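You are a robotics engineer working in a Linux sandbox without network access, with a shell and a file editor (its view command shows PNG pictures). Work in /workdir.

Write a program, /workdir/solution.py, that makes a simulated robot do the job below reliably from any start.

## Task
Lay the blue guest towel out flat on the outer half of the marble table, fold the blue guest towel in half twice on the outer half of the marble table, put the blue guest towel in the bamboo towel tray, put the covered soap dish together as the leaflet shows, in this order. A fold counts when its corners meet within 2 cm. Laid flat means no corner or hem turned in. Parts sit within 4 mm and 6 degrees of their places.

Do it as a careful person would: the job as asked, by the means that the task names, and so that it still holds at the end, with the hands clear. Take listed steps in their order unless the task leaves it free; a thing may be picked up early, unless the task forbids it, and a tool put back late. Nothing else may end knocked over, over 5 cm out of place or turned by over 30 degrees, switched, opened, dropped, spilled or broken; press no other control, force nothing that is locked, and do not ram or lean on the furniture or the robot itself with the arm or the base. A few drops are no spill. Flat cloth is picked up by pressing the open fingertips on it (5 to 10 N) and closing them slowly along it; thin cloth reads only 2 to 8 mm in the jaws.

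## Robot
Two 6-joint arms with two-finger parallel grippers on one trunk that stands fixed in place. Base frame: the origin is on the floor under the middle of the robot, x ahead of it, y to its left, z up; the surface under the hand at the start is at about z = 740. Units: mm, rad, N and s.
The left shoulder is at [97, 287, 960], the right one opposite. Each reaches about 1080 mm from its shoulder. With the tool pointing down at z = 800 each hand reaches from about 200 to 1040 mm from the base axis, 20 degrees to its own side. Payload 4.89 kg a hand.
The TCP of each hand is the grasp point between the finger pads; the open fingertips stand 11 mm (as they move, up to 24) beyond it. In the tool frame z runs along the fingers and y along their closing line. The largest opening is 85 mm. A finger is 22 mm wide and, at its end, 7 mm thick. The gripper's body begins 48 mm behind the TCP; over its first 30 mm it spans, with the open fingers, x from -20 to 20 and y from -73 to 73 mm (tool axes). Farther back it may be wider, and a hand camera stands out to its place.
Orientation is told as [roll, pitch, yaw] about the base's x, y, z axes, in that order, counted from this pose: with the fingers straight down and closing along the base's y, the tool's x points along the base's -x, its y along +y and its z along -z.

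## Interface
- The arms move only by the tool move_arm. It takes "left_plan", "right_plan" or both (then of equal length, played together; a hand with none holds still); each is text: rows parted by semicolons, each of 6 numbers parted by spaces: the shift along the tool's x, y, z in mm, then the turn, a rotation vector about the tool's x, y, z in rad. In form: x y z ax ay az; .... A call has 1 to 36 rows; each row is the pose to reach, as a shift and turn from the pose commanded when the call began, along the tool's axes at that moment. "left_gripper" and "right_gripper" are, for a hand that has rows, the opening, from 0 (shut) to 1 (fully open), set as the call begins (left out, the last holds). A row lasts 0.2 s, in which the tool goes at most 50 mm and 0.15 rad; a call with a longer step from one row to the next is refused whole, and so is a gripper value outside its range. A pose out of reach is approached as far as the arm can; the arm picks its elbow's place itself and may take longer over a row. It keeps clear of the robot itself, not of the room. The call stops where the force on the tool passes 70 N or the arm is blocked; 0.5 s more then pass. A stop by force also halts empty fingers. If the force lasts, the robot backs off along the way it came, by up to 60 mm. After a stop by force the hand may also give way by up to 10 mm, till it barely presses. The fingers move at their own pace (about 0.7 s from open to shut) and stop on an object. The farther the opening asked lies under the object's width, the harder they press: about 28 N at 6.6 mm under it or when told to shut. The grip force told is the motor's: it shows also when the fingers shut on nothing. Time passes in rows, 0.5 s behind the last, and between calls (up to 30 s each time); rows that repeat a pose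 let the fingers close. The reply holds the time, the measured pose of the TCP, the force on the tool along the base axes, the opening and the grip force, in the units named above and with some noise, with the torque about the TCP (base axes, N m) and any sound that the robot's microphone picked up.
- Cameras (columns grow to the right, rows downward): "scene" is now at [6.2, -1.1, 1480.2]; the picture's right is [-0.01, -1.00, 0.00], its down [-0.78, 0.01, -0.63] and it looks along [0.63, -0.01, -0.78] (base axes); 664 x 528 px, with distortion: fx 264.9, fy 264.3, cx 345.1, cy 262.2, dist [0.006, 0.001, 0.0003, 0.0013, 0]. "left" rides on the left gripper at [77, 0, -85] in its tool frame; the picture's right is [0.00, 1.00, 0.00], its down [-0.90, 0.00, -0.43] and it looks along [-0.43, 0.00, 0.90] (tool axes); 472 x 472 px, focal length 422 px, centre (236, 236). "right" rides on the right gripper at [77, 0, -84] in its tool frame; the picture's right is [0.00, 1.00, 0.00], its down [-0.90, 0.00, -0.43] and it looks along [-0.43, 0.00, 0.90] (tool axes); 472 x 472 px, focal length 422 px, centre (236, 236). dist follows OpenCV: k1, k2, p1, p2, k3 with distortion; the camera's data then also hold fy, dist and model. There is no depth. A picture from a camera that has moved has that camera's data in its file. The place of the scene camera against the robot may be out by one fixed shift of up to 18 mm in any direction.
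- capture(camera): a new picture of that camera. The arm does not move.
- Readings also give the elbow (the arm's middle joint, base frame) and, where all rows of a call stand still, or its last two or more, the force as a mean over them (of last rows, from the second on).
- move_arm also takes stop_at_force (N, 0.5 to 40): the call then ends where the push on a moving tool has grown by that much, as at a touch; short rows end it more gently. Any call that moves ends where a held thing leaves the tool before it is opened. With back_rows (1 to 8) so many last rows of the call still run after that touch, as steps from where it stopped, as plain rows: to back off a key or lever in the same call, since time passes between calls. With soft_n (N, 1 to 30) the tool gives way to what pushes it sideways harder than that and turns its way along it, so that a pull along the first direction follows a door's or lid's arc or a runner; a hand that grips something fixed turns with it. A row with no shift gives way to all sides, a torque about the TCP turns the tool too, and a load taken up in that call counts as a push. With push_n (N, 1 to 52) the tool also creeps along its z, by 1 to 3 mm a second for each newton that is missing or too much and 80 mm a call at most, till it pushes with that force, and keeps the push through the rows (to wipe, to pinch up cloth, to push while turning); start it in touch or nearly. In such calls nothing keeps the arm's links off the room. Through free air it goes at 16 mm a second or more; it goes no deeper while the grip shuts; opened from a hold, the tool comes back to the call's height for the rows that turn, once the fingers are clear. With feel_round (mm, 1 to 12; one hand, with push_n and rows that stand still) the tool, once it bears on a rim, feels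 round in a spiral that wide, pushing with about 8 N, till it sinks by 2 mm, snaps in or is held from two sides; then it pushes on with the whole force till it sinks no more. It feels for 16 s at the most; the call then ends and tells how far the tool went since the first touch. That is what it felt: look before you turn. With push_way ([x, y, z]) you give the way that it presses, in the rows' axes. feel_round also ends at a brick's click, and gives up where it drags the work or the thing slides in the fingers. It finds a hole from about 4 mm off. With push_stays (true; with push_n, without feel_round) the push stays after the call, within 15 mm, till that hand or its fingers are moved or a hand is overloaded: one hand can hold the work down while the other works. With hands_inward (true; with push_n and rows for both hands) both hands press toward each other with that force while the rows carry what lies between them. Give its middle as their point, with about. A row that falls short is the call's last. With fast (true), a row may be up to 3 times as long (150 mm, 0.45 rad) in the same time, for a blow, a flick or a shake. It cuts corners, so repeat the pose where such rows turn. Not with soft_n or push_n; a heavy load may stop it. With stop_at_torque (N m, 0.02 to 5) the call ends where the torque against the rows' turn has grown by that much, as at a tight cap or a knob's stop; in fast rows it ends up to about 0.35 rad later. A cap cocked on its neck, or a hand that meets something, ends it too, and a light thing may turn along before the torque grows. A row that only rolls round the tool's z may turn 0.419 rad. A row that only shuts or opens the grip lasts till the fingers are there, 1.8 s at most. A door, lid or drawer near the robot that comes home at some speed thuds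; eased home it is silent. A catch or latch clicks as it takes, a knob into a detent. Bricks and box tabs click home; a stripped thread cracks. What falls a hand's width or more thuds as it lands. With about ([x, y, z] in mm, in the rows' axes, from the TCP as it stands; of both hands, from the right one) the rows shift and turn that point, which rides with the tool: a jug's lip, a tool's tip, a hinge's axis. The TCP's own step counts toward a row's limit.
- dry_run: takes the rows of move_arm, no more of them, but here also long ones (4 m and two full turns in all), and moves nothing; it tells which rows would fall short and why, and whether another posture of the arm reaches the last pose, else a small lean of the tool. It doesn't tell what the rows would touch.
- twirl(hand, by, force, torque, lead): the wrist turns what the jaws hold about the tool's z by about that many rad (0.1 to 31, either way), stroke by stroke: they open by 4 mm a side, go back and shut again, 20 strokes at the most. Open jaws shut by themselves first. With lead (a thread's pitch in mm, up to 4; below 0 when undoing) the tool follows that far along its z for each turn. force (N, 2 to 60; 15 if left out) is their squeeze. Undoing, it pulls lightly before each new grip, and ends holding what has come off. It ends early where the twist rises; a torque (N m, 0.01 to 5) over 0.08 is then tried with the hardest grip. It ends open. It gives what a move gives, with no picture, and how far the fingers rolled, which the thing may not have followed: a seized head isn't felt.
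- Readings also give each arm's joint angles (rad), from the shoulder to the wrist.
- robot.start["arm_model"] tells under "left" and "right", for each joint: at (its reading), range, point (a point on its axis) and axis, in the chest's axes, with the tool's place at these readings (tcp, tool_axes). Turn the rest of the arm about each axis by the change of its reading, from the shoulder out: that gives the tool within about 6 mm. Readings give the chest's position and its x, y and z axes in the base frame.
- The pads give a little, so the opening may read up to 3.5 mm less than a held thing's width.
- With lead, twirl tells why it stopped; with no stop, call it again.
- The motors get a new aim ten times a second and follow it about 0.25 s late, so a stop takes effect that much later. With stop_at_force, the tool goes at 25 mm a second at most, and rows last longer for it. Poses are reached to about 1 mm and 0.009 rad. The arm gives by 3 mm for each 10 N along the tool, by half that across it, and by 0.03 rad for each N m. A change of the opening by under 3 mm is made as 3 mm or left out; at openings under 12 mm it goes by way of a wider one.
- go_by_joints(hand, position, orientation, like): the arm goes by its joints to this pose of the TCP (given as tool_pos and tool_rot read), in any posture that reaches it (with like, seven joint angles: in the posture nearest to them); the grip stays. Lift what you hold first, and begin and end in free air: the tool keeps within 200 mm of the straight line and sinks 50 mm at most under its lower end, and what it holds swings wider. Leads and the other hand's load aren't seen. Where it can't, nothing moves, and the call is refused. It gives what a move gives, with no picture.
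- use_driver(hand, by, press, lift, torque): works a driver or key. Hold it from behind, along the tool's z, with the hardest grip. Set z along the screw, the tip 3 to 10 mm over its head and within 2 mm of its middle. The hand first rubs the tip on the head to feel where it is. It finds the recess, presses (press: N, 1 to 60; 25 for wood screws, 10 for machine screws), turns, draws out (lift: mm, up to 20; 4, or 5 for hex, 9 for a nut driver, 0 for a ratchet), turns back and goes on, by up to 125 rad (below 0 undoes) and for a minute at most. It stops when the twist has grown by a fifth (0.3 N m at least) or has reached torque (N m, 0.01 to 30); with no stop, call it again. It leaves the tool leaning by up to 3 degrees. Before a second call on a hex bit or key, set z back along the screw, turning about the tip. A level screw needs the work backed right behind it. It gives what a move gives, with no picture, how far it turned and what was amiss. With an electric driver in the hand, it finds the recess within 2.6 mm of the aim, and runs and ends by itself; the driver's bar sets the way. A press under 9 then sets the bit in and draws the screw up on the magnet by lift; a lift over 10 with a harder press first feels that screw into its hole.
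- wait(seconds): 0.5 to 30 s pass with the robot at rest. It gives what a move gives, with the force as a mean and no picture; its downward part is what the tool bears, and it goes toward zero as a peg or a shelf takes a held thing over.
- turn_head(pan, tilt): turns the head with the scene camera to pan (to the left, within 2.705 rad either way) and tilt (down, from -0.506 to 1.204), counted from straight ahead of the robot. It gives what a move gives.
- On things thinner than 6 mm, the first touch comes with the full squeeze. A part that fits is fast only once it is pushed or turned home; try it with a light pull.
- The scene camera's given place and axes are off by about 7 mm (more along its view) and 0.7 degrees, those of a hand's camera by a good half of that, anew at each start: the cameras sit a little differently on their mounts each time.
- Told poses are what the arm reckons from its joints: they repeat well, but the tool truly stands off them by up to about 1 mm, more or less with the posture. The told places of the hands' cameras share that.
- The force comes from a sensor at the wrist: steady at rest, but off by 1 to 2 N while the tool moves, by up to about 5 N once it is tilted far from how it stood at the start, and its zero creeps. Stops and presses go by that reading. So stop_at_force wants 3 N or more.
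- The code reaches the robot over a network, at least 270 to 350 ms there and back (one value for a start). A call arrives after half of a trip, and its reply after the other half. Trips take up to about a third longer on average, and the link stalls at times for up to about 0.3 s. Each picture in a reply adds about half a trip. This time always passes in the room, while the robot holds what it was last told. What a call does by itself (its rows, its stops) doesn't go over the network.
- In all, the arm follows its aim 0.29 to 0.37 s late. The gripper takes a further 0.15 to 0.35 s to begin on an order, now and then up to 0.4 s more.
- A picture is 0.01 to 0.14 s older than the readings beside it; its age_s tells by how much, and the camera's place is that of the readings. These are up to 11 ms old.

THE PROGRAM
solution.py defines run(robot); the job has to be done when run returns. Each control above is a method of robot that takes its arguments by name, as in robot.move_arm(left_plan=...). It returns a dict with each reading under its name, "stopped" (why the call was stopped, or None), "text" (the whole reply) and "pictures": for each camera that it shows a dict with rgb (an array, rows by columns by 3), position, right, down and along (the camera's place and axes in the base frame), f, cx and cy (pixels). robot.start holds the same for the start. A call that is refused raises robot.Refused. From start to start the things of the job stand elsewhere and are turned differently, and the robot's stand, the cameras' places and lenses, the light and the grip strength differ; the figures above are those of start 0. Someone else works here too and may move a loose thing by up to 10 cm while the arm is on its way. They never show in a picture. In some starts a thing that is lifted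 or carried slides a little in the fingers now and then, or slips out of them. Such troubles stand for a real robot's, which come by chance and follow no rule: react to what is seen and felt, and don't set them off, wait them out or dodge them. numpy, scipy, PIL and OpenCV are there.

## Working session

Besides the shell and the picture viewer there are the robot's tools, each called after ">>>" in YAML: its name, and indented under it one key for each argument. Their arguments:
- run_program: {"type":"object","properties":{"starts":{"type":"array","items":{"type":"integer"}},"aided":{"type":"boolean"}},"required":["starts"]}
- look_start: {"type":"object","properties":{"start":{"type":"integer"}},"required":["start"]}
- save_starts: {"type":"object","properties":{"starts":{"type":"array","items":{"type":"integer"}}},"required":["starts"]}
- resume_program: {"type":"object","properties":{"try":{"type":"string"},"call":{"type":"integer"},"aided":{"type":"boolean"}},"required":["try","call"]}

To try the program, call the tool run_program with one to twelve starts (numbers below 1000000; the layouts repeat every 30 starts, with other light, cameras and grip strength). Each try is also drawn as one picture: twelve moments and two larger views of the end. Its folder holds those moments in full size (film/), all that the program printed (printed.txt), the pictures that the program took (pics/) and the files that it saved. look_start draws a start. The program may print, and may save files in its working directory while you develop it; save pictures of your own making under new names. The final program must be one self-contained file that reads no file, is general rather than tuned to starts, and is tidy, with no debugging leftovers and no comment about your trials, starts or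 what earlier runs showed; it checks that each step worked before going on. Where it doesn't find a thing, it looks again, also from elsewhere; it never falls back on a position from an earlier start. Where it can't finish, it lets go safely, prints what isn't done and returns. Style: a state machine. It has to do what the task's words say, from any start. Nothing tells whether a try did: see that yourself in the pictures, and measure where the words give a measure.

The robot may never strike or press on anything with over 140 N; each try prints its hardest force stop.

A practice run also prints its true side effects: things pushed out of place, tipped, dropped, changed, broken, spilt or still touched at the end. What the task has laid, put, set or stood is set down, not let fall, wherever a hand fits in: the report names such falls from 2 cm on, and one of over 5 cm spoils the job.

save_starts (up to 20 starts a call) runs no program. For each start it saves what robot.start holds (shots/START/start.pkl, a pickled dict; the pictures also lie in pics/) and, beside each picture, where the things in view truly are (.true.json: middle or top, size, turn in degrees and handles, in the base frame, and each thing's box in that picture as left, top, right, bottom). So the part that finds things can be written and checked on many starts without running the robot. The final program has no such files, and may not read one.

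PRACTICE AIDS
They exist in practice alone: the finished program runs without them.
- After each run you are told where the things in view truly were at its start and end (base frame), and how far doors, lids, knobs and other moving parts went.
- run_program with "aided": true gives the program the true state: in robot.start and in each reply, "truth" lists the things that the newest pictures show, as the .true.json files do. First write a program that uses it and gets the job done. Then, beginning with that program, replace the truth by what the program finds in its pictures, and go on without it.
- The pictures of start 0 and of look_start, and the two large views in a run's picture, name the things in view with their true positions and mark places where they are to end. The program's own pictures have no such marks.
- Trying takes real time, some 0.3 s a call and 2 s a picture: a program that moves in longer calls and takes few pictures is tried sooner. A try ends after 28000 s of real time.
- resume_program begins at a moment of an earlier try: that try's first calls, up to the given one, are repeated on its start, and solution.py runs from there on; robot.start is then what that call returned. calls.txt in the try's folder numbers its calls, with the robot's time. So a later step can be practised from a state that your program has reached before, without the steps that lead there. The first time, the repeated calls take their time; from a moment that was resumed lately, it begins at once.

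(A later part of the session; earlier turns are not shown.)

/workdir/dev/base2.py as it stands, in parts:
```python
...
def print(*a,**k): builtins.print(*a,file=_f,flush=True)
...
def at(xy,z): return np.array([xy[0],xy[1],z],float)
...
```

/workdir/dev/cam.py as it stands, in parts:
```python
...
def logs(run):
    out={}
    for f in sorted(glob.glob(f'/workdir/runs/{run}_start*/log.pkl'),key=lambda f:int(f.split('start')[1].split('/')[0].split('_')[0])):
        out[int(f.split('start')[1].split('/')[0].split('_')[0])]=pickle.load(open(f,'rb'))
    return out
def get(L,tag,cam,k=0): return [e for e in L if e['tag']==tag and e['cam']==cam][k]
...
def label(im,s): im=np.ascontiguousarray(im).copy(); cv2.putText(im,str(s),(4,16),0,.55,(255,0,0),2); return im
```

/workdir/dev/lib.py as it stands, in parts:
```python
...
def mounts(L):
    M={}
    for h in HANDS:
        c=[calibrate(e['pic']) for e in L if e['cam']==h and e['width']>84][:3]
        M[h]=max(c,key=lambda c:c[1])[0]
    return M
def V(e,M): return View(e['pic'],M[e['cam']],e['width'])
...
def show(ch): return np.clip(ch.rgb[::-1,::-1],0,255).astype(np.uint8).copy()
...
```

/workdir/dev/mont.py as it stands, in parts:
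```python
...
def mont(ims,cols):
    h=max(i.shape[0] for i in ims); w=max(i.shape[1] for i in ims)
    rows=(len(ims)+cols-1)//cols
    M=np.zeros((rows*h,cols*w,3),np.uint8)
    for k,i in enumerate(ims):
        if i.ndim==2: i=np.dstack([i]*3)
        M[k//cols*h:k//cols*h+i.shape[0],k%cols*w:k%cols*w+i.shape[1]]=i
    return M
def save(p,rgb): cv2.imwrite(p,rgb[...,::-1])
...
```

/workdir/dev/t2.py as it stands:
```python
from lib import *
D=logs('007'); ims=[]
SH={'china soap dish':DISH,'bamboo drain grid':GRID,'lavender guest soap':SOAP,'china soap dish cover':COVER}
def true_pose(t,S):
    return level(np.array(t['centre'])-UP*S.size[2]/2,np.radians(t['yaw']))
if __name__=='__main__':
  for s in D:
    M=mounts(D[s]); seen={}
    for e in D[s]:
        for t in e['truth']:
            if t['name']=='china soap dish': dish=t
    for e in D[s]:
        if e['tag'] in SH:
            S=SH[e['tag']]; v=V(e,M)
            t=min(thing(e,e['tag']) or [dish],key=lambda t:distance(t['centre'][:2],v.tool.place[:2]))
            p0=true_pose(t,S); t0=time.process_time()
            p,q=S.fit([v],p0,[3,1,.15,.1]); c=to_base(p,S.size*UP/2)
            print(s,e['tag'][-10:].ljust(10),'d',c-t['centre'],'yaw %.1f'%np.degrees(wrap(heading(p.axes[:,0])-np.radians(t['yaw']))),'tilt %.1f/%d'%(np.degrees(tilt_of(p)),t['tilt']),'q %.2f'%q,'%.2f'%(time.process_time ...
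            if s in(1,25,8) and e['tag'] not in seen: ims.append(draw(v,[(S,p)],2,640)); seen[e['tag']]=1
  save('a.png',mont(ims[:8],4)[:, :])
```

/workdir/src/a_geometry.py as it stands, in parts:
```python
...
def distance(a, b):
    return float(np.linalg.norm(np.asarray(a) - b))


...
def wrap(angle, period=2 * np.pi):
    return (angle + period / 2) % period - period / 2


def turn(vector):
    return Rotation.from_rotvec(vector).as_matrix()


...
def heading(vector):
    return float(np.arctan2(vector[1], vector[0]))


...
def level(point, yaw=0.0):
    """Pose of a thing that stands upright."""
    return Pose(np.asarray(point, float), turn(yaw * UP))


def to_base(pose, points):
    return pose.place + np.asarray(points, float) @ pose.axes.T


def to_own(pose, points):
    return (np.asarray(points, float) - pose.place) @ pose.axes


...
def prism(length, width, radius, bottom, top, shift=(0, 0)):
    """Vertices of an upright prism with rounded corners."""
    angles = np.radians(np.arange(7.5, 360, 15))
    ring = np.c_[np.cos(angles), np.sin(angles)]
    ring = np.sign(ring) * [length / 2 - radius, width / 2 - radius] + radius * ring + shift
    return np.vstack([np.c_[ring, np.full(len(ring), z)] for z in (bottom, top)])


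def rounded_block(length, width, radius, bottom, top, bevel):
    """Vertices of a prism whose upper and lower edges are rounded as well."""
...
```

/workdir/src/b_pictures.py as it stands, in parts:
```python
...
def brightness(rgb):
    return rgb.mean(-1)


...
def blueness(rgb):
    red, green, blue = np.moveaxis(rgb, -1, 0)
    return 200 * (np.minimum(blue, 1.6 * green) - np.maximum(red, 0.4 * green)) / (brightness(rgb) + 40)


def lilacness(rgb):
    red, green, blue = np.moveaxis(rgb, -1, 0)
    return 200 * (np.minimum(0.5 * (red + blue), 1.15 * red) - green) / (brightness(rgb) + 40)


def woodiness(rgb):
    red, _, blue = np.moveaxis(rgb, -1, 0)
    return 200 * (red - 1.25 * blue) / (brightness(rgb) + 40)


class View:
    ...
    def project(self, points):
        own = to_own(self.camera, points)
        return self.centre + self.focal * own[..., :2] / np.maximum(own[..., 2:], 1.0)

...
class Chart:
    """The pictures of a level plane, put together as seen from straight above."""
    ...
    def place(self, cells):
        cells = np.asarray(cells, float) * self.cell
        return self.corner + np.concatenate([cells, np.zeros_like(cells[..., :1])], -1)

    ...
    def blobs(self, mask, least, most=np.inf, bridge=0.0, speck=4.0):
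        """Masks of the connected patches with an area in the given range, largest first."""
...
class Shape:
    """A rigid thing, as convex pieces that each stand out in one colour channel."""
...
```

```bash
cd /workdir/dev; cat > t4.py <<'E'
from lib import *
from t2 import true_pose
D=logs('007'); ims=[]
for s in (1,3):
    M=mounts(D[s])
    t=[t for e in D[s] for t in e['truth'] if t['name']=='china soap dish'][0]
    for tag in ('china soap dish','top'):
        v=V(get(D[s],tag,'left'),M)
        ch=Chart([v],t['centre'],(110,150),768,.25); im=show(ch); im=(255*(im/im.max())**.8).astype(np.uint8)
        for k in range(-70,71,10):
            cv2.line(im,(300+4*k,0),(300+4*k,12),(255,0,0)); cv2.line(im,(0,220+4*k),(12,220+4*k),(255,0,0))
        ims.append(im)
        b=brightness(ch.rgb)
        for prof,c in ((b[200:240].mean(0),300),(b[:,280:320].mean(1),220)):
            g=np.gradient(prof); pk=[i for i in range(2,len(g)-2) if abs(g[i])==abs(g[i-2:i+3]).max() and abs(g[i])>.9]
            print(s,tag,[((i-c)/4,round(float(g[i]),1)) for i in pk])
save('a.png',mont(ims,2))
E
python3 t4.py
```

```text
1 china soap dish [(-72.5, -2.5), (-71.25, -2.3), (-68.25, -4.2), (-62.5, -1.0), (-61.5, -1.4), (-60.25, 15.9), (-59.25, -3.6), (-56.0, 19.5), (-52.0, -3.8), (-49.25, -4.2), (-45.0, 2.0), (-44.0, 2.1), (43.5, -1.7), (45.25, -1.4), (49.25, 2.0), (51.0, 4.6), (55.0, -22.5), (57.5, 2.7), (58.5, 4.3), (59.5, -17.1), (62.0, 1.4), (63.5, 1.1), (69.5, 4.3), (72.75, 2.4)]
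1 china soap dish [(-50.25, -1.0), (-48.25, -1.6), (-45.75, 13.0), (-42.75, -3.1), (-40.5, -1.1), (-38.75, -1.3), (-36.5, 13.7), (-34.5, 5.0), (-32.0, -1.3), (-30.25, -16.5), (-29.0, 2.0), (-27.25, 1.6), (-25.25, 2.2), (-16.25, 1.0), (15.25, -1.1), (17.0, -1.4), (20.0, -2.0), (22.25, 1.5), (23.75, 1.2), (25.5, 1.2), (27.0, 1.7), (28.75, 2.9), (31.25, -1.3), (33.0, -10.2), (34.25, -8.5), (48.0, 2.0), (50.5, 2.6)]
1 top [(-62.75, 6.0), (-56.5, -1.3), (-55.25, 3.0), (-52.5, -8.9), (-50.25, 1.8), (30.5, 1.3), (42.75, -1.1), (47.25, -1.0), (49.0, -2.8), (51.0, 10.4), (54.25, -3.7), (56.5, 1.3), (61.5, -9.1), (67.75, 1.2)]
1 top [(-46.0, 2.2), (-44.5, 6.9), (-41.75, -1.8), (-37.75, -1.8), (-34.75, 6.3), (-30.5, -7.3), (-27.5, 1.3), (-25.5, 1.2), (-24.75, 1.2), (-24.0, 1.2), (-23.0, 1.1), (-22.0, 1.1), (-21.25, 1.0), (27.0, 1.8), (30.0, 3.7), (33.25, -4.6), (34.25, -5.2), (39.0, -6.7)]
3 china soap dish [(-71.75, -2.5), (-68.25, -3.8), (-63.5, -1.0), (-61.5, -1.0), (-60.0, 11.6), (-58.75, -1.7), (-57.5, -1.4), (-55.25, 12.4), (-51.5, -3.8), (-48.75, -4.4), (-46.0, 1.6), (-44.5, 1.9), (-43.25, 1.9), (44.75, -1.4), (46.75, -1.3), (52.0, 5.5), (55.75, -13.2), (58.25, 2.5), (60.75, -11.9), (62.25, 1.1), (64.0, 1.4), (70.25, 4.2), (74.0, 2.5)]
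3 china soap dish [(-51.5, -1.2), (-50.25, -1.3), (-48.25, -1.8), (-47.25, -2.0), (-44.75, 10.3), (-43.25, 7.0), (-42.25, -10.5), (-38.5, -1.6), (-37.5, -1.5), (-36.25, 8.5), (-32.25, 9.3), (-31.25, -12.7), (-29.5, -17.8), (-28.25, 2.4), (-26.5, 3.6), (13.5, -0.9), (17.25, -1.1), (21.25, 1.5), (22.25, -3.1), (24.0, 1.5), (27.0, 1.6), (29.0, 3.3), (30.75, 13.9), (32.25, -16.5), (33.75, -8.2), (35.0, -8.1), (49.5, 2.1), (51.25, 1.7)]
3 top [(-62.75, 3.7), (-54.75, 2.7), (-51.75, -6.2), (-47.75, 1.4), (-46.75, 1.3), (-42.5, 1.0), (37.0, 0.9), (48.75, -1.9), (52.0, 6.6), (55.25, -2.5), (57.25, 1.4), (62.5, -5.3)]
3 top [(-45.25, 4.2), (-40.0, -2.0), (-39.25, -2.0), (-35.0, 5.1), (-33.75, 6.3), (-30.75, -11.6), (-27.25, 2.5), (-23.0, 1.3), (29.5, 2.6), (31.5, -2.6), (33.0, -3.9), (34.25, -3.3), (38.5, -3.1)]
```

View /workdir/dev/a.png

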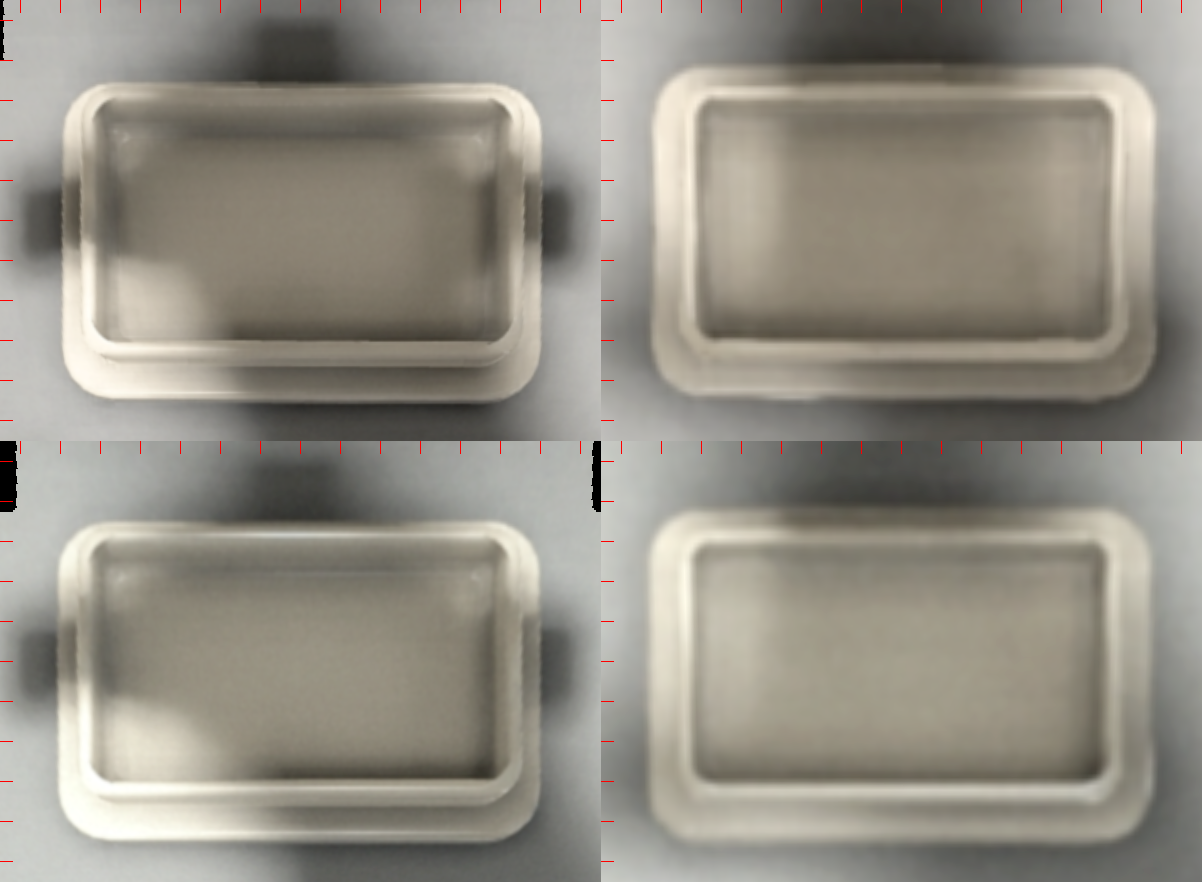

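```bash
cd /workdir; cat > src/c_things.py <<'E'


# ---------------------------------------------------------------- rigid things

BOARD_SIZE = (340.0, 190.0)
BOARD_TOP = TABLE_Z + 8
TRAY_FLOOR = TABLE_Z + 6

TRAY = Shape((300, 220, 26), (prism(300, 220, 15, 0, 26), woodiness, 15))
DISH = Shape((130, 86, 20), (np.vstack([prism(130.2, 86, 14, 0, 5.7), prism(111, 67, 7, 6, 19.5)]), brightness, 8))
GRID = Shape((100, 56, 22), *[(prism(99.6, 8.1, 0.5, 14.5, 22, (0, side)), woodiness, 15)
                              for side in (-24, -8, 8, 24)])
SOAP = Shape((46, 34, 22), (rounded_block(46, 34, 5.8, 0, 22, 4.6), lilacness, 15))
KNOB = Shape((22, 22, 78), (rounded_block(22, 22, 11, 68, 78, 2), blueness, 25))
COVER = Shape((123, 79, 78), KNOB.pieces[0], (rounded_block(122.7, 79.6, 13.4, 0, 53.5, 4.8), brightness, -5))


def find_front_edge(views):
    """x of the table's front edge, where the picture turns from dark floor to bright marble."""
    middle = np.mean([view.tool.place for view in views], 0)
    chart = Chart(views, middle, (900, 900), TABLE_Z)
    light = np.log(brightness(chart.rgb) + 20)
    rise = np.where(chart.seen[4:] & chart.seen[:-4], np.clip(light[4:] - light[:-4], -0.8, 0.8), 0)
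    score = cv2.GaussianBlur(rise.sum(1) * chart.cell, (1, 5), 0).ravel()
    if score.max() < 120:
        return None
    return float(chart.points[np.argmax(score > 0.6 * score.max()) + 3, 0, 0])


def table_chart(views, front, middle_y, width, z, cell=2.0):
    """Chart of the table's outer half, leaving out the floor that shows before its edge."""
    chart = Chart(views, (front + 200, middle_y), (460, width), z, cell)
    camera = views[0].camera.place
    hidden_by_edge = camera[0] + (front - camera[0]) * (camera[2] - z) / (camera[2] - TABLE_Z)
    chart.seen &= chart.points[..., 0] > hidden_by_edge + 3
    return chart


def find_tray(views, front):
    chart = table_chart(views, front, views[0].tool.place[1], 1100, TABLE_Z + TRAY.size[2])
    for patch in chart.blobs(woodiness(chart.rgb) > 35, 15000, bridge=10, speck=8):
        box, length, width = chart.box(patch)
        if abs(length - TRAY.size[0]) < 30 and abs(width - TRAY.size[1]) < 30:
            start = level(at(box.place, TABLE_Z), np.pi / 2 + wrap(heading(box.axes[:, 0]) - np.pi / 2, np.pi))
            pose, share = TRAY.fit(views, start, (10, 0.1, 0.001, 0.1), (15, 8, 4, 2))
            if share > 0.5:
                return pose
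    return None


def find_board(views, front):
    """The grey board: darker than the marble, and bluer than marble in shade."""
    chart = table_chart(views, front, views[0].tool.place[1], 900, BOARD_TOP)
    light = brightness(chart.rgb)
    marble = np.percentile(light[chart.seen], 75)
    tint = np.log((chart.rgb[..., 2] + 10) / (chart.rgb[..., 0] + 10))
    shaded = chart.seen & (light > 0.6 * marble) & (tint < 0.3)
    grey = (light < 0.88 * marble) & (tint > np.percentile(tint[shaded], 25) + 0.07) & (tint < 0.35)
    for patch in chart.blobs(grey & (light > 0.2 * marble), 20000, bridge=14, speck=8):
        box, length, width = chart.box(patch)
        if abs(length - BOARD_SIZE[0]) < 30 and abs(width - BOARD_SIZE[1]) < 30:
            return box
    return None


def near_board(board, point, margin=170):
    return bool((abs(to_own(board, point)[:2]) < np.array(BOARD_SIZE) / 2 + margin).all())


def spot(views, front, board, z, mask_of, least, most, bridge=0.0):
    """Boxes round the patches of one colour on and about the board, nearest to its middle first."""
    chart = table_chart(views, front, board.place[1], 520, z, 1.0)
    boxes = [chart.box(patch) for patch in chart.blobs(mask_of(chart.rgb), least, most, bridge)]
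    return sorted(boxes, key=lambda box: distance(box[0].place, board.place))


def spot_soaps(views, front, board):
    boxes = spot(views, front, board, BOARD_TOP + 14, lambda rgb: lilacness(rgb) > 22, 700, 5500)
    return [level(at(box.place, BOARD_TOP), heading(box.axes[:, 0])) for box, _, _ in boxes]


def spot_grid(views, front, board):
    boxes = spot(views, front, board, BOARD_TOP + 16, lambda rgb: woodiness(rgb) > 40, 2500, 9000, bridge=14)
    return [level(at(box.place, BOARD_TOP), heading(box.axes[:, 0]))
            for box, length, width in boxes if 85 < length < 125 and 42 < width < 80]


def spot_knob(views, front, board):
    boxes = spot(views, front, board, BOARD_TOP + 72, lambda rgb: blueness(rgb) > 40, 200, 1000, bridge=8)
    return [level(at(box.place, BOARD_TOP)) for box, _, _ in boxes]


def spot_dish(views, front, board):
    """Places where a light rectangle of the dish's size has darker ground all round it."""
    chart = table_chart(views, front, board.place[1], 520, BOARD_TOP + 5)
    light = np.log(brightness(chart.rgb) + 20)
    slopes = [np.where(cv2.erode(chart.seen.astype(np.uint8), np.ones((5, 5))), slope, 0) for slope in np.gradient(light)]
    slopes = [cv2.GaussianBlur(slope / (np.hypot(*slopes) + 0.03), (0, 0), 0.8).astype(np.float32) for slope in slopes]
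    found = []
    for yaw in np.radians(np.arange(0, 180, 5)):
        sides = []
        for axis, sign in ((0, 1), (0, -1), (1, 1), (1, -1)):
            normal, across = sign * turn(yaw * UP)[:2, axis], turn(yaw * UP)[:2, 1 - axis]
            line = normal * DISH.size[axis] / 2 + np.outer(np.linspace(-0.38, 0.38, 12), across * DISH.size[1 - axis])
            kernel = np.zeros((81, 81), np.float32)
            kernel[tuple(np.rint(40 + line / chart.cell).astype(int).T)] = 1 / len(line)
            sides.append(cv2.filter2D(-normal[0] * slopes[0] - normal[1] * slopes[1], cv2.CV_32F, kernel))
        score = np.mean(sides, 0) + np.min(sides, 0)
        cell = np.unravel_index(score.argmax(), score.shape)
        found.append((score[cell], level(at(chart.points[cell], BOARD_TOP), yaw)))
    score, pose = max(found, key=lambda entry: entry[0])
    return [pose] if score > 0.3 else []
E
cat > dev/t5.py <<'E'
from lib import *
D=logs('007'); ims=[]
def dy(p,t): return np.degrees(wrap(heading(p.axes[:,0])-np.radians(t['yaw']),np.pi))
for s in D:
    M=mounts(D[s]); T=[t for e in D[s] for t in e['truth']]
    tr=lambda n:[t for t in T if t['name']==n]
    L,R=V(get(D[s],'over','left'),M),V(get(D[s],'over','right'),M)
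    t0=time.process_time()
    fx=find_front_edge([L,R]); tx=tr('outer half of the marble table')[0]['top'][0]
    o='%2d edge %.0f'%(s,fx-tx)
    for v in (R,V(get(D[s],'tray','right'),M)):
        p=find_tray([v],fx); t=tr('tray')[0]; o+=' tray '+('None' if p is None else '%s %.1f'%(np.round(p.place[:2]-t['top'][:2],0),dy(p,t)))
    b=find_board([L],fx); o+=' board '+('None' if b is None else '%s %.1f'%(np.round(b.place[:2]-tr('soap board')[0]['centre'][:2]),dy(b,dict(yaw=0))))
    if b is not None:
      for n,f in (('lavender guest soap',spot_soaps),('bamboo drain grid',spot_grid),('china soap dish cover',spot_knob),('china soap dish',spot_dish)):
        o+=' |'+n[-4:]
        for p in f([L],fx,b):
            t=min(tr(n),key=lambda t:distance(t['centre'][:2],p.place[:2])); o+=' %s %.0f'%(np.round(p.place[:2]-t['centre'][:2]).astype(int),dy(p,t))
    print(o,'%.1fs'%(time.process_time()-t0))
E
cd dev; python3 t5.py
```

```text
 1 edge -216 tray [ 0. -1.] -0.0 tray [ 0. -1.] -0.1 board [-0. -3.] 0.0 |soap [ 1 -1] -0 [ 2 -1] -0 |grid [ 1 -3] 3 |over [ 2 -2] -90 |dish [ 3 -1] 0 0.5s
 3 edge -218 tray [-1.  0.] -0.3 tray [-1.  1.] -0.3 board [-12. -13.] 0.7 |soap [0 0] 0 [-1  1] 1 |grid [-2 -1] 2 |over [-1  1] -90 |dish [-1  1] 0 0.5s
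 4 edge -216 tray [-2.  2.] 0.1 tray [-1.  1.] -0.1 board [ 5. -2.] 0.0 |soap [-2 -1] -1 [-1 -2] 1 |grid |over [-1 -1] 29 |dish [1 0] 0 0.5s
 8 edge -215 tray [2. 1.] 0.1 tray [1. 1.] -0.0 board None 0.1s
10 edge -215 tray [ 0. -0.] -0.4 tray [1. 1.] -0.3 board [-2.  1.] 0.0 |soap [0 3] -0 [0 3] 0 |grid |over [-1  2] -90 [-281  -73] -90 |dish [0 3] 0 0.5s
11 edge -216 tray None tray None board None 0.1s
13 edge -216 tray [-1.  0.] -0.2 tray [-0. -1.] -0.2 board [-6. -8.] 0.0 |soap [ 0 -1] -0 [1 0] -0 |grid [ 0 -1] 2 |over [3 1] -90 |dish [1 0] 0 0.5s
19 edge -212 tray [4. 0.] -0.1 tray [ 2. -0.] -0.1 board [-0. -5.] 0.0 |soap [1 0] -1 [1 0] 0 |grid [ 1 -1] 0 |over [2 0] 85 |dish [3 1] 0 0.5s
21 edge -214 tray [ 1. -2.] -0.0 tray [ 0. -1.] -0.1 board None 0.1s
24 edge -218 tray [-1. -2.] -0.1 tray [-0. -2.] -0.2 board [-3. -2.] 0.0 |soap [-1 -1] 0 [-1 -1] 0 |grid [-1 -1] 0 |over [ 0 -1] -18 |dish [-1  0] 0 0.5s
25 edge -217 tray [ 0. -1.] 0.5 tray [-0. -0.] 0.4 board [-2.  4.] 0.7 |soap [-2  0] 0 [-1  0] -0 |grid [-1 -1] -1 |over |dish [0 0] 0 0.5s
26 edge -213 tray [ 4. -1.] 0.2 tray [ 3. -1.] 0.1 board [-3. -2.] 0.0 |soap [2 0] 1 [2 0] 1 |grid [ 2 -2] 0 |over |dish [4 0] 0 0.5s
```

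```bash
cd /workdir/dev; cat > t6.py <<'E'
from lib import *
D=logs('007'); ims=[]
for s in (8,11,21,4,10,3):
    M=mounts(D[s])
    L,R=V(get(D[s],'over','left'),M),V(get(D[s],'over','right'),M)
    fx=find_front_edge([L,R])
    ch=table_chart([L],fx,L.tool.place[1]+60,600,748)
    tint=np.log((ch.rgb[...,2]+10)/(ch.rgb[...,0]+10))
    g=lambda a:np.clip(a,0,255).astype(np.uint8)[::-1,::-1]
    ch2=table_chart([R],fx,R.tool.place[1]-60,600,766)
    ims+=[label(show(ch),s),g((tint+.5)*300),g(woodiness(ch.rgb)*2+50),show(ch2),g(woodiness(ch2.rgb)*2+50)]
save('a.png',mont(ims,5))
E
python3 t6.py
```

```text
(no output)
```

View /workdir/dev/a.png

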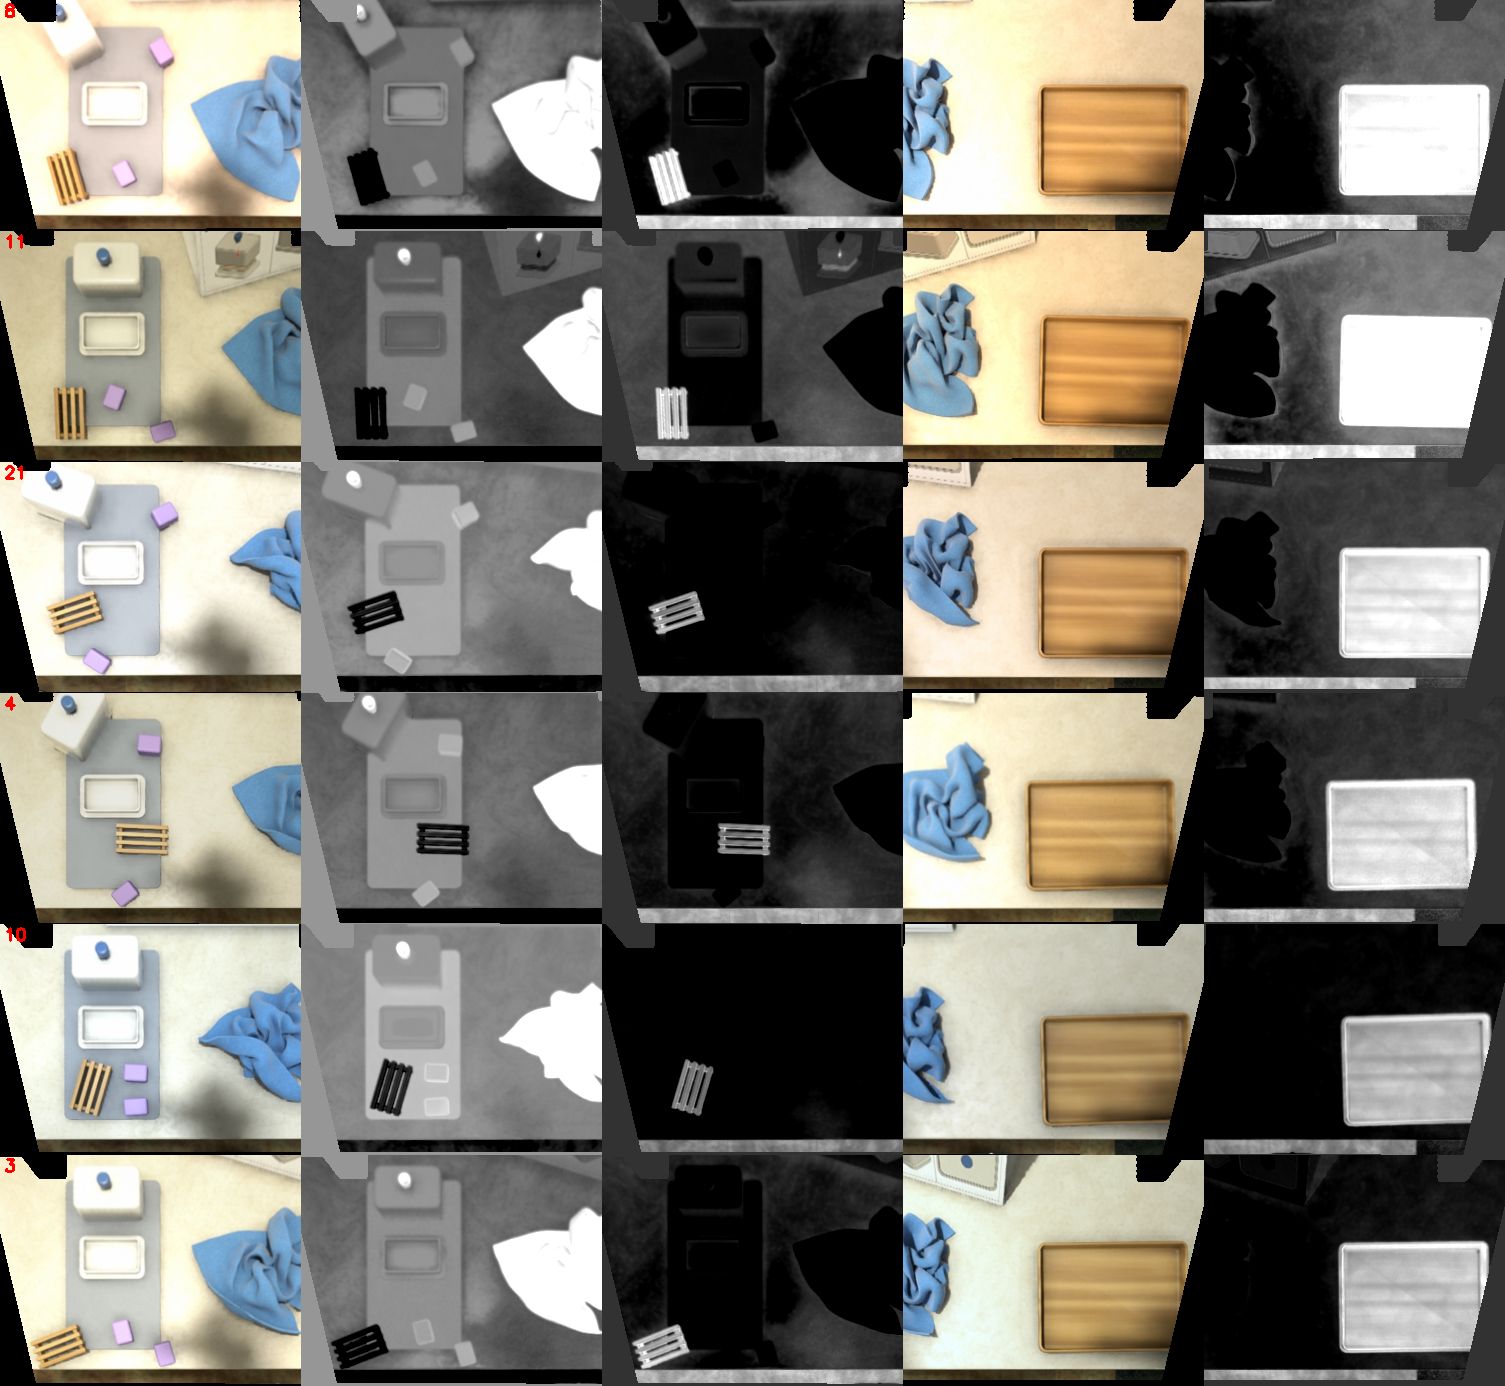

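```bash
cd /workdir/dev; cat > t7.py <<'E'
from lib import *
D=logs('007')
for s in D:
    M=mounts(D[s]); T=[t for e in D[s] for t in e['truth']]
    tx,ty,_=[t for t in T if t['name'].startswith('outer')][0]['top']
    o='%2d'%s
    for h in HANDS:
        v=V(get(D[s],'over',h),M)
        def col(P): return np.median([v.rgb[int(p[1]),int(p[0])] for p in v.project(P)],0)
        g=np.mgrid[-6:7:2,-15:5:2].reshape(2,-1).T
        fing=col(to_base(v.tool,[(a,sd*42.6,b) for a,b in g for sd in(-1,1)]))
        mar=col([(tx-190+a,ty+(230 if h=='left' else -60)+b,740) for a,b in g])
        tow=v.rgb[blueness(v.rgb)>50]; tow=np.median(tow,0)
        f=lambda c:np.log(np.array([c[2]/c[0],c[1]/np.sqrt(c[0]*c[2])]))
        o+=' | fing %3.0f %s mar %3.0f %s tow %s'%(fing.mean(),f(fing),mar.max(),f(mar)-f(fing),f(tow)-f(fing))
    print(o)
    if s in(1,3):
        ch=Chart([v],(tx-215,ty),(40,100),740,2.); print(ch.points[:,0,0]-tx,np.round(brightness(ch.rgb).mean(1)))
E
python3 t7.py
```

```text
 1 | fing  43 [-0.2   0.03] mar 226 [0.01 0.  ] tow [0.76 0.03] | fing  44 [-0.15  0.06] mar 229 [ 0.07 -0.02] tow [ 0.77 -0.  ]
[-235. -233. -231. -229. -227. -225. -223. -221. -219. -217. -215. -213. -211. -209. -207. -205. -203. -201. -199. -197. -195.] [ 56.  51.  47.  44.  42.  42.  41.  41.  41.  52. 127. 182. 201. 208. 210. 211. 211. 211. 211. 211. 211.]
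 3 | fing  48 [-0.19  0.04] mar 230 [ 0.03 -0.  ] tow [0.74 0.02] | fing  46 [-0.13  0.05] mar 253 [ 0.15 -0.  ] tow [0.75 0.01]
[-235. -233. -231. -229. -227. -225. -223. -221. -219. -217. -215. -213. -211. -209. -207. -205. -203. -201. -199. -197. -195.] [ 67.  64.  62.  56.  49.  45.  43.  43.  43.  59. 174. 215. 228. 230. 231. 232. 232. 232. 232. 233. 233.]
 4 | fing  41 [-0.17  0.05] mar 194 [ 0.01 -0.  ] tow [0.76 0.02] | fing  48 [-0.22  0.05] mar 255 [ 0.19 -0.04] tow [0.75 0.01]
 8 | fing  49 [-0.33  0.  ] mar 255 [0.14 0.05] tow [0.8  0.03] | fing  52 [-0.37  0.03] mar 255 [ 0.37 -0.03] tow [0.83 0.02]
10 | fing  49 [0.01 0.02] mar 200 [-0.03  0.01] tow [0.71 0.03] | fing  45 [-0.06  0.04] mar 235 [ 0.01 -0.01] tow [0.76 0.02]
11 | fing  37 [-0.29  0.08] mar 170 [ 0.07 -0.02] tow [0.83 0.  ] | fing  47 [-0.45  0.06] mar 255 [0.29 0.02] tow [0.85 0.01]
13 | fing  43 [-0.31  0.  ] mar 222 [0.03 0.01] tow [0.79 0.02] | fing  36 [-0.3   0.04] mar 214 [ 0.07 -0.01] tow [0.82 0.  ]
19 | fing  39 [-0.22  0.02] mar 202 [0.02 0.01] tow [0.78 0.03] | fing  41 [-0.19  0.04] mar 251 [ 0.08 -0.01] tow [0.78 0.01]
21 | fing  51 [-0.08  0.02] mar 243 [0.01 0.  ] tow [0.72 0.03] | fing  43 [-0.29  0.02] mar 255 [ 0.17 -0.01] tow [0.81 0.01]
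24 | fing  46 [-0.2   0.04] mar 235 [0.02 0.01] tow [0.76 0.03] | fing  47 [-0.25  0.05] mar 244 [ 0.17 -0.01] tow [0.76 0.01]
25 | fing  40 [-0.18  0.03] mar 196 [0.   0.01] tow [0.77 0.03] | fing  33 [-0.3   0.03] mar 250 [0.05 0.  ] tow [0.83 0.02]
26 | fing  43 [-0.25  0.03] mar 226 [0.05 0.02] tow [0.79 0.03] | fing  48 [-0.36  0.02] mar 255 [0.24 0.03] tow [0.82 0.02]
```

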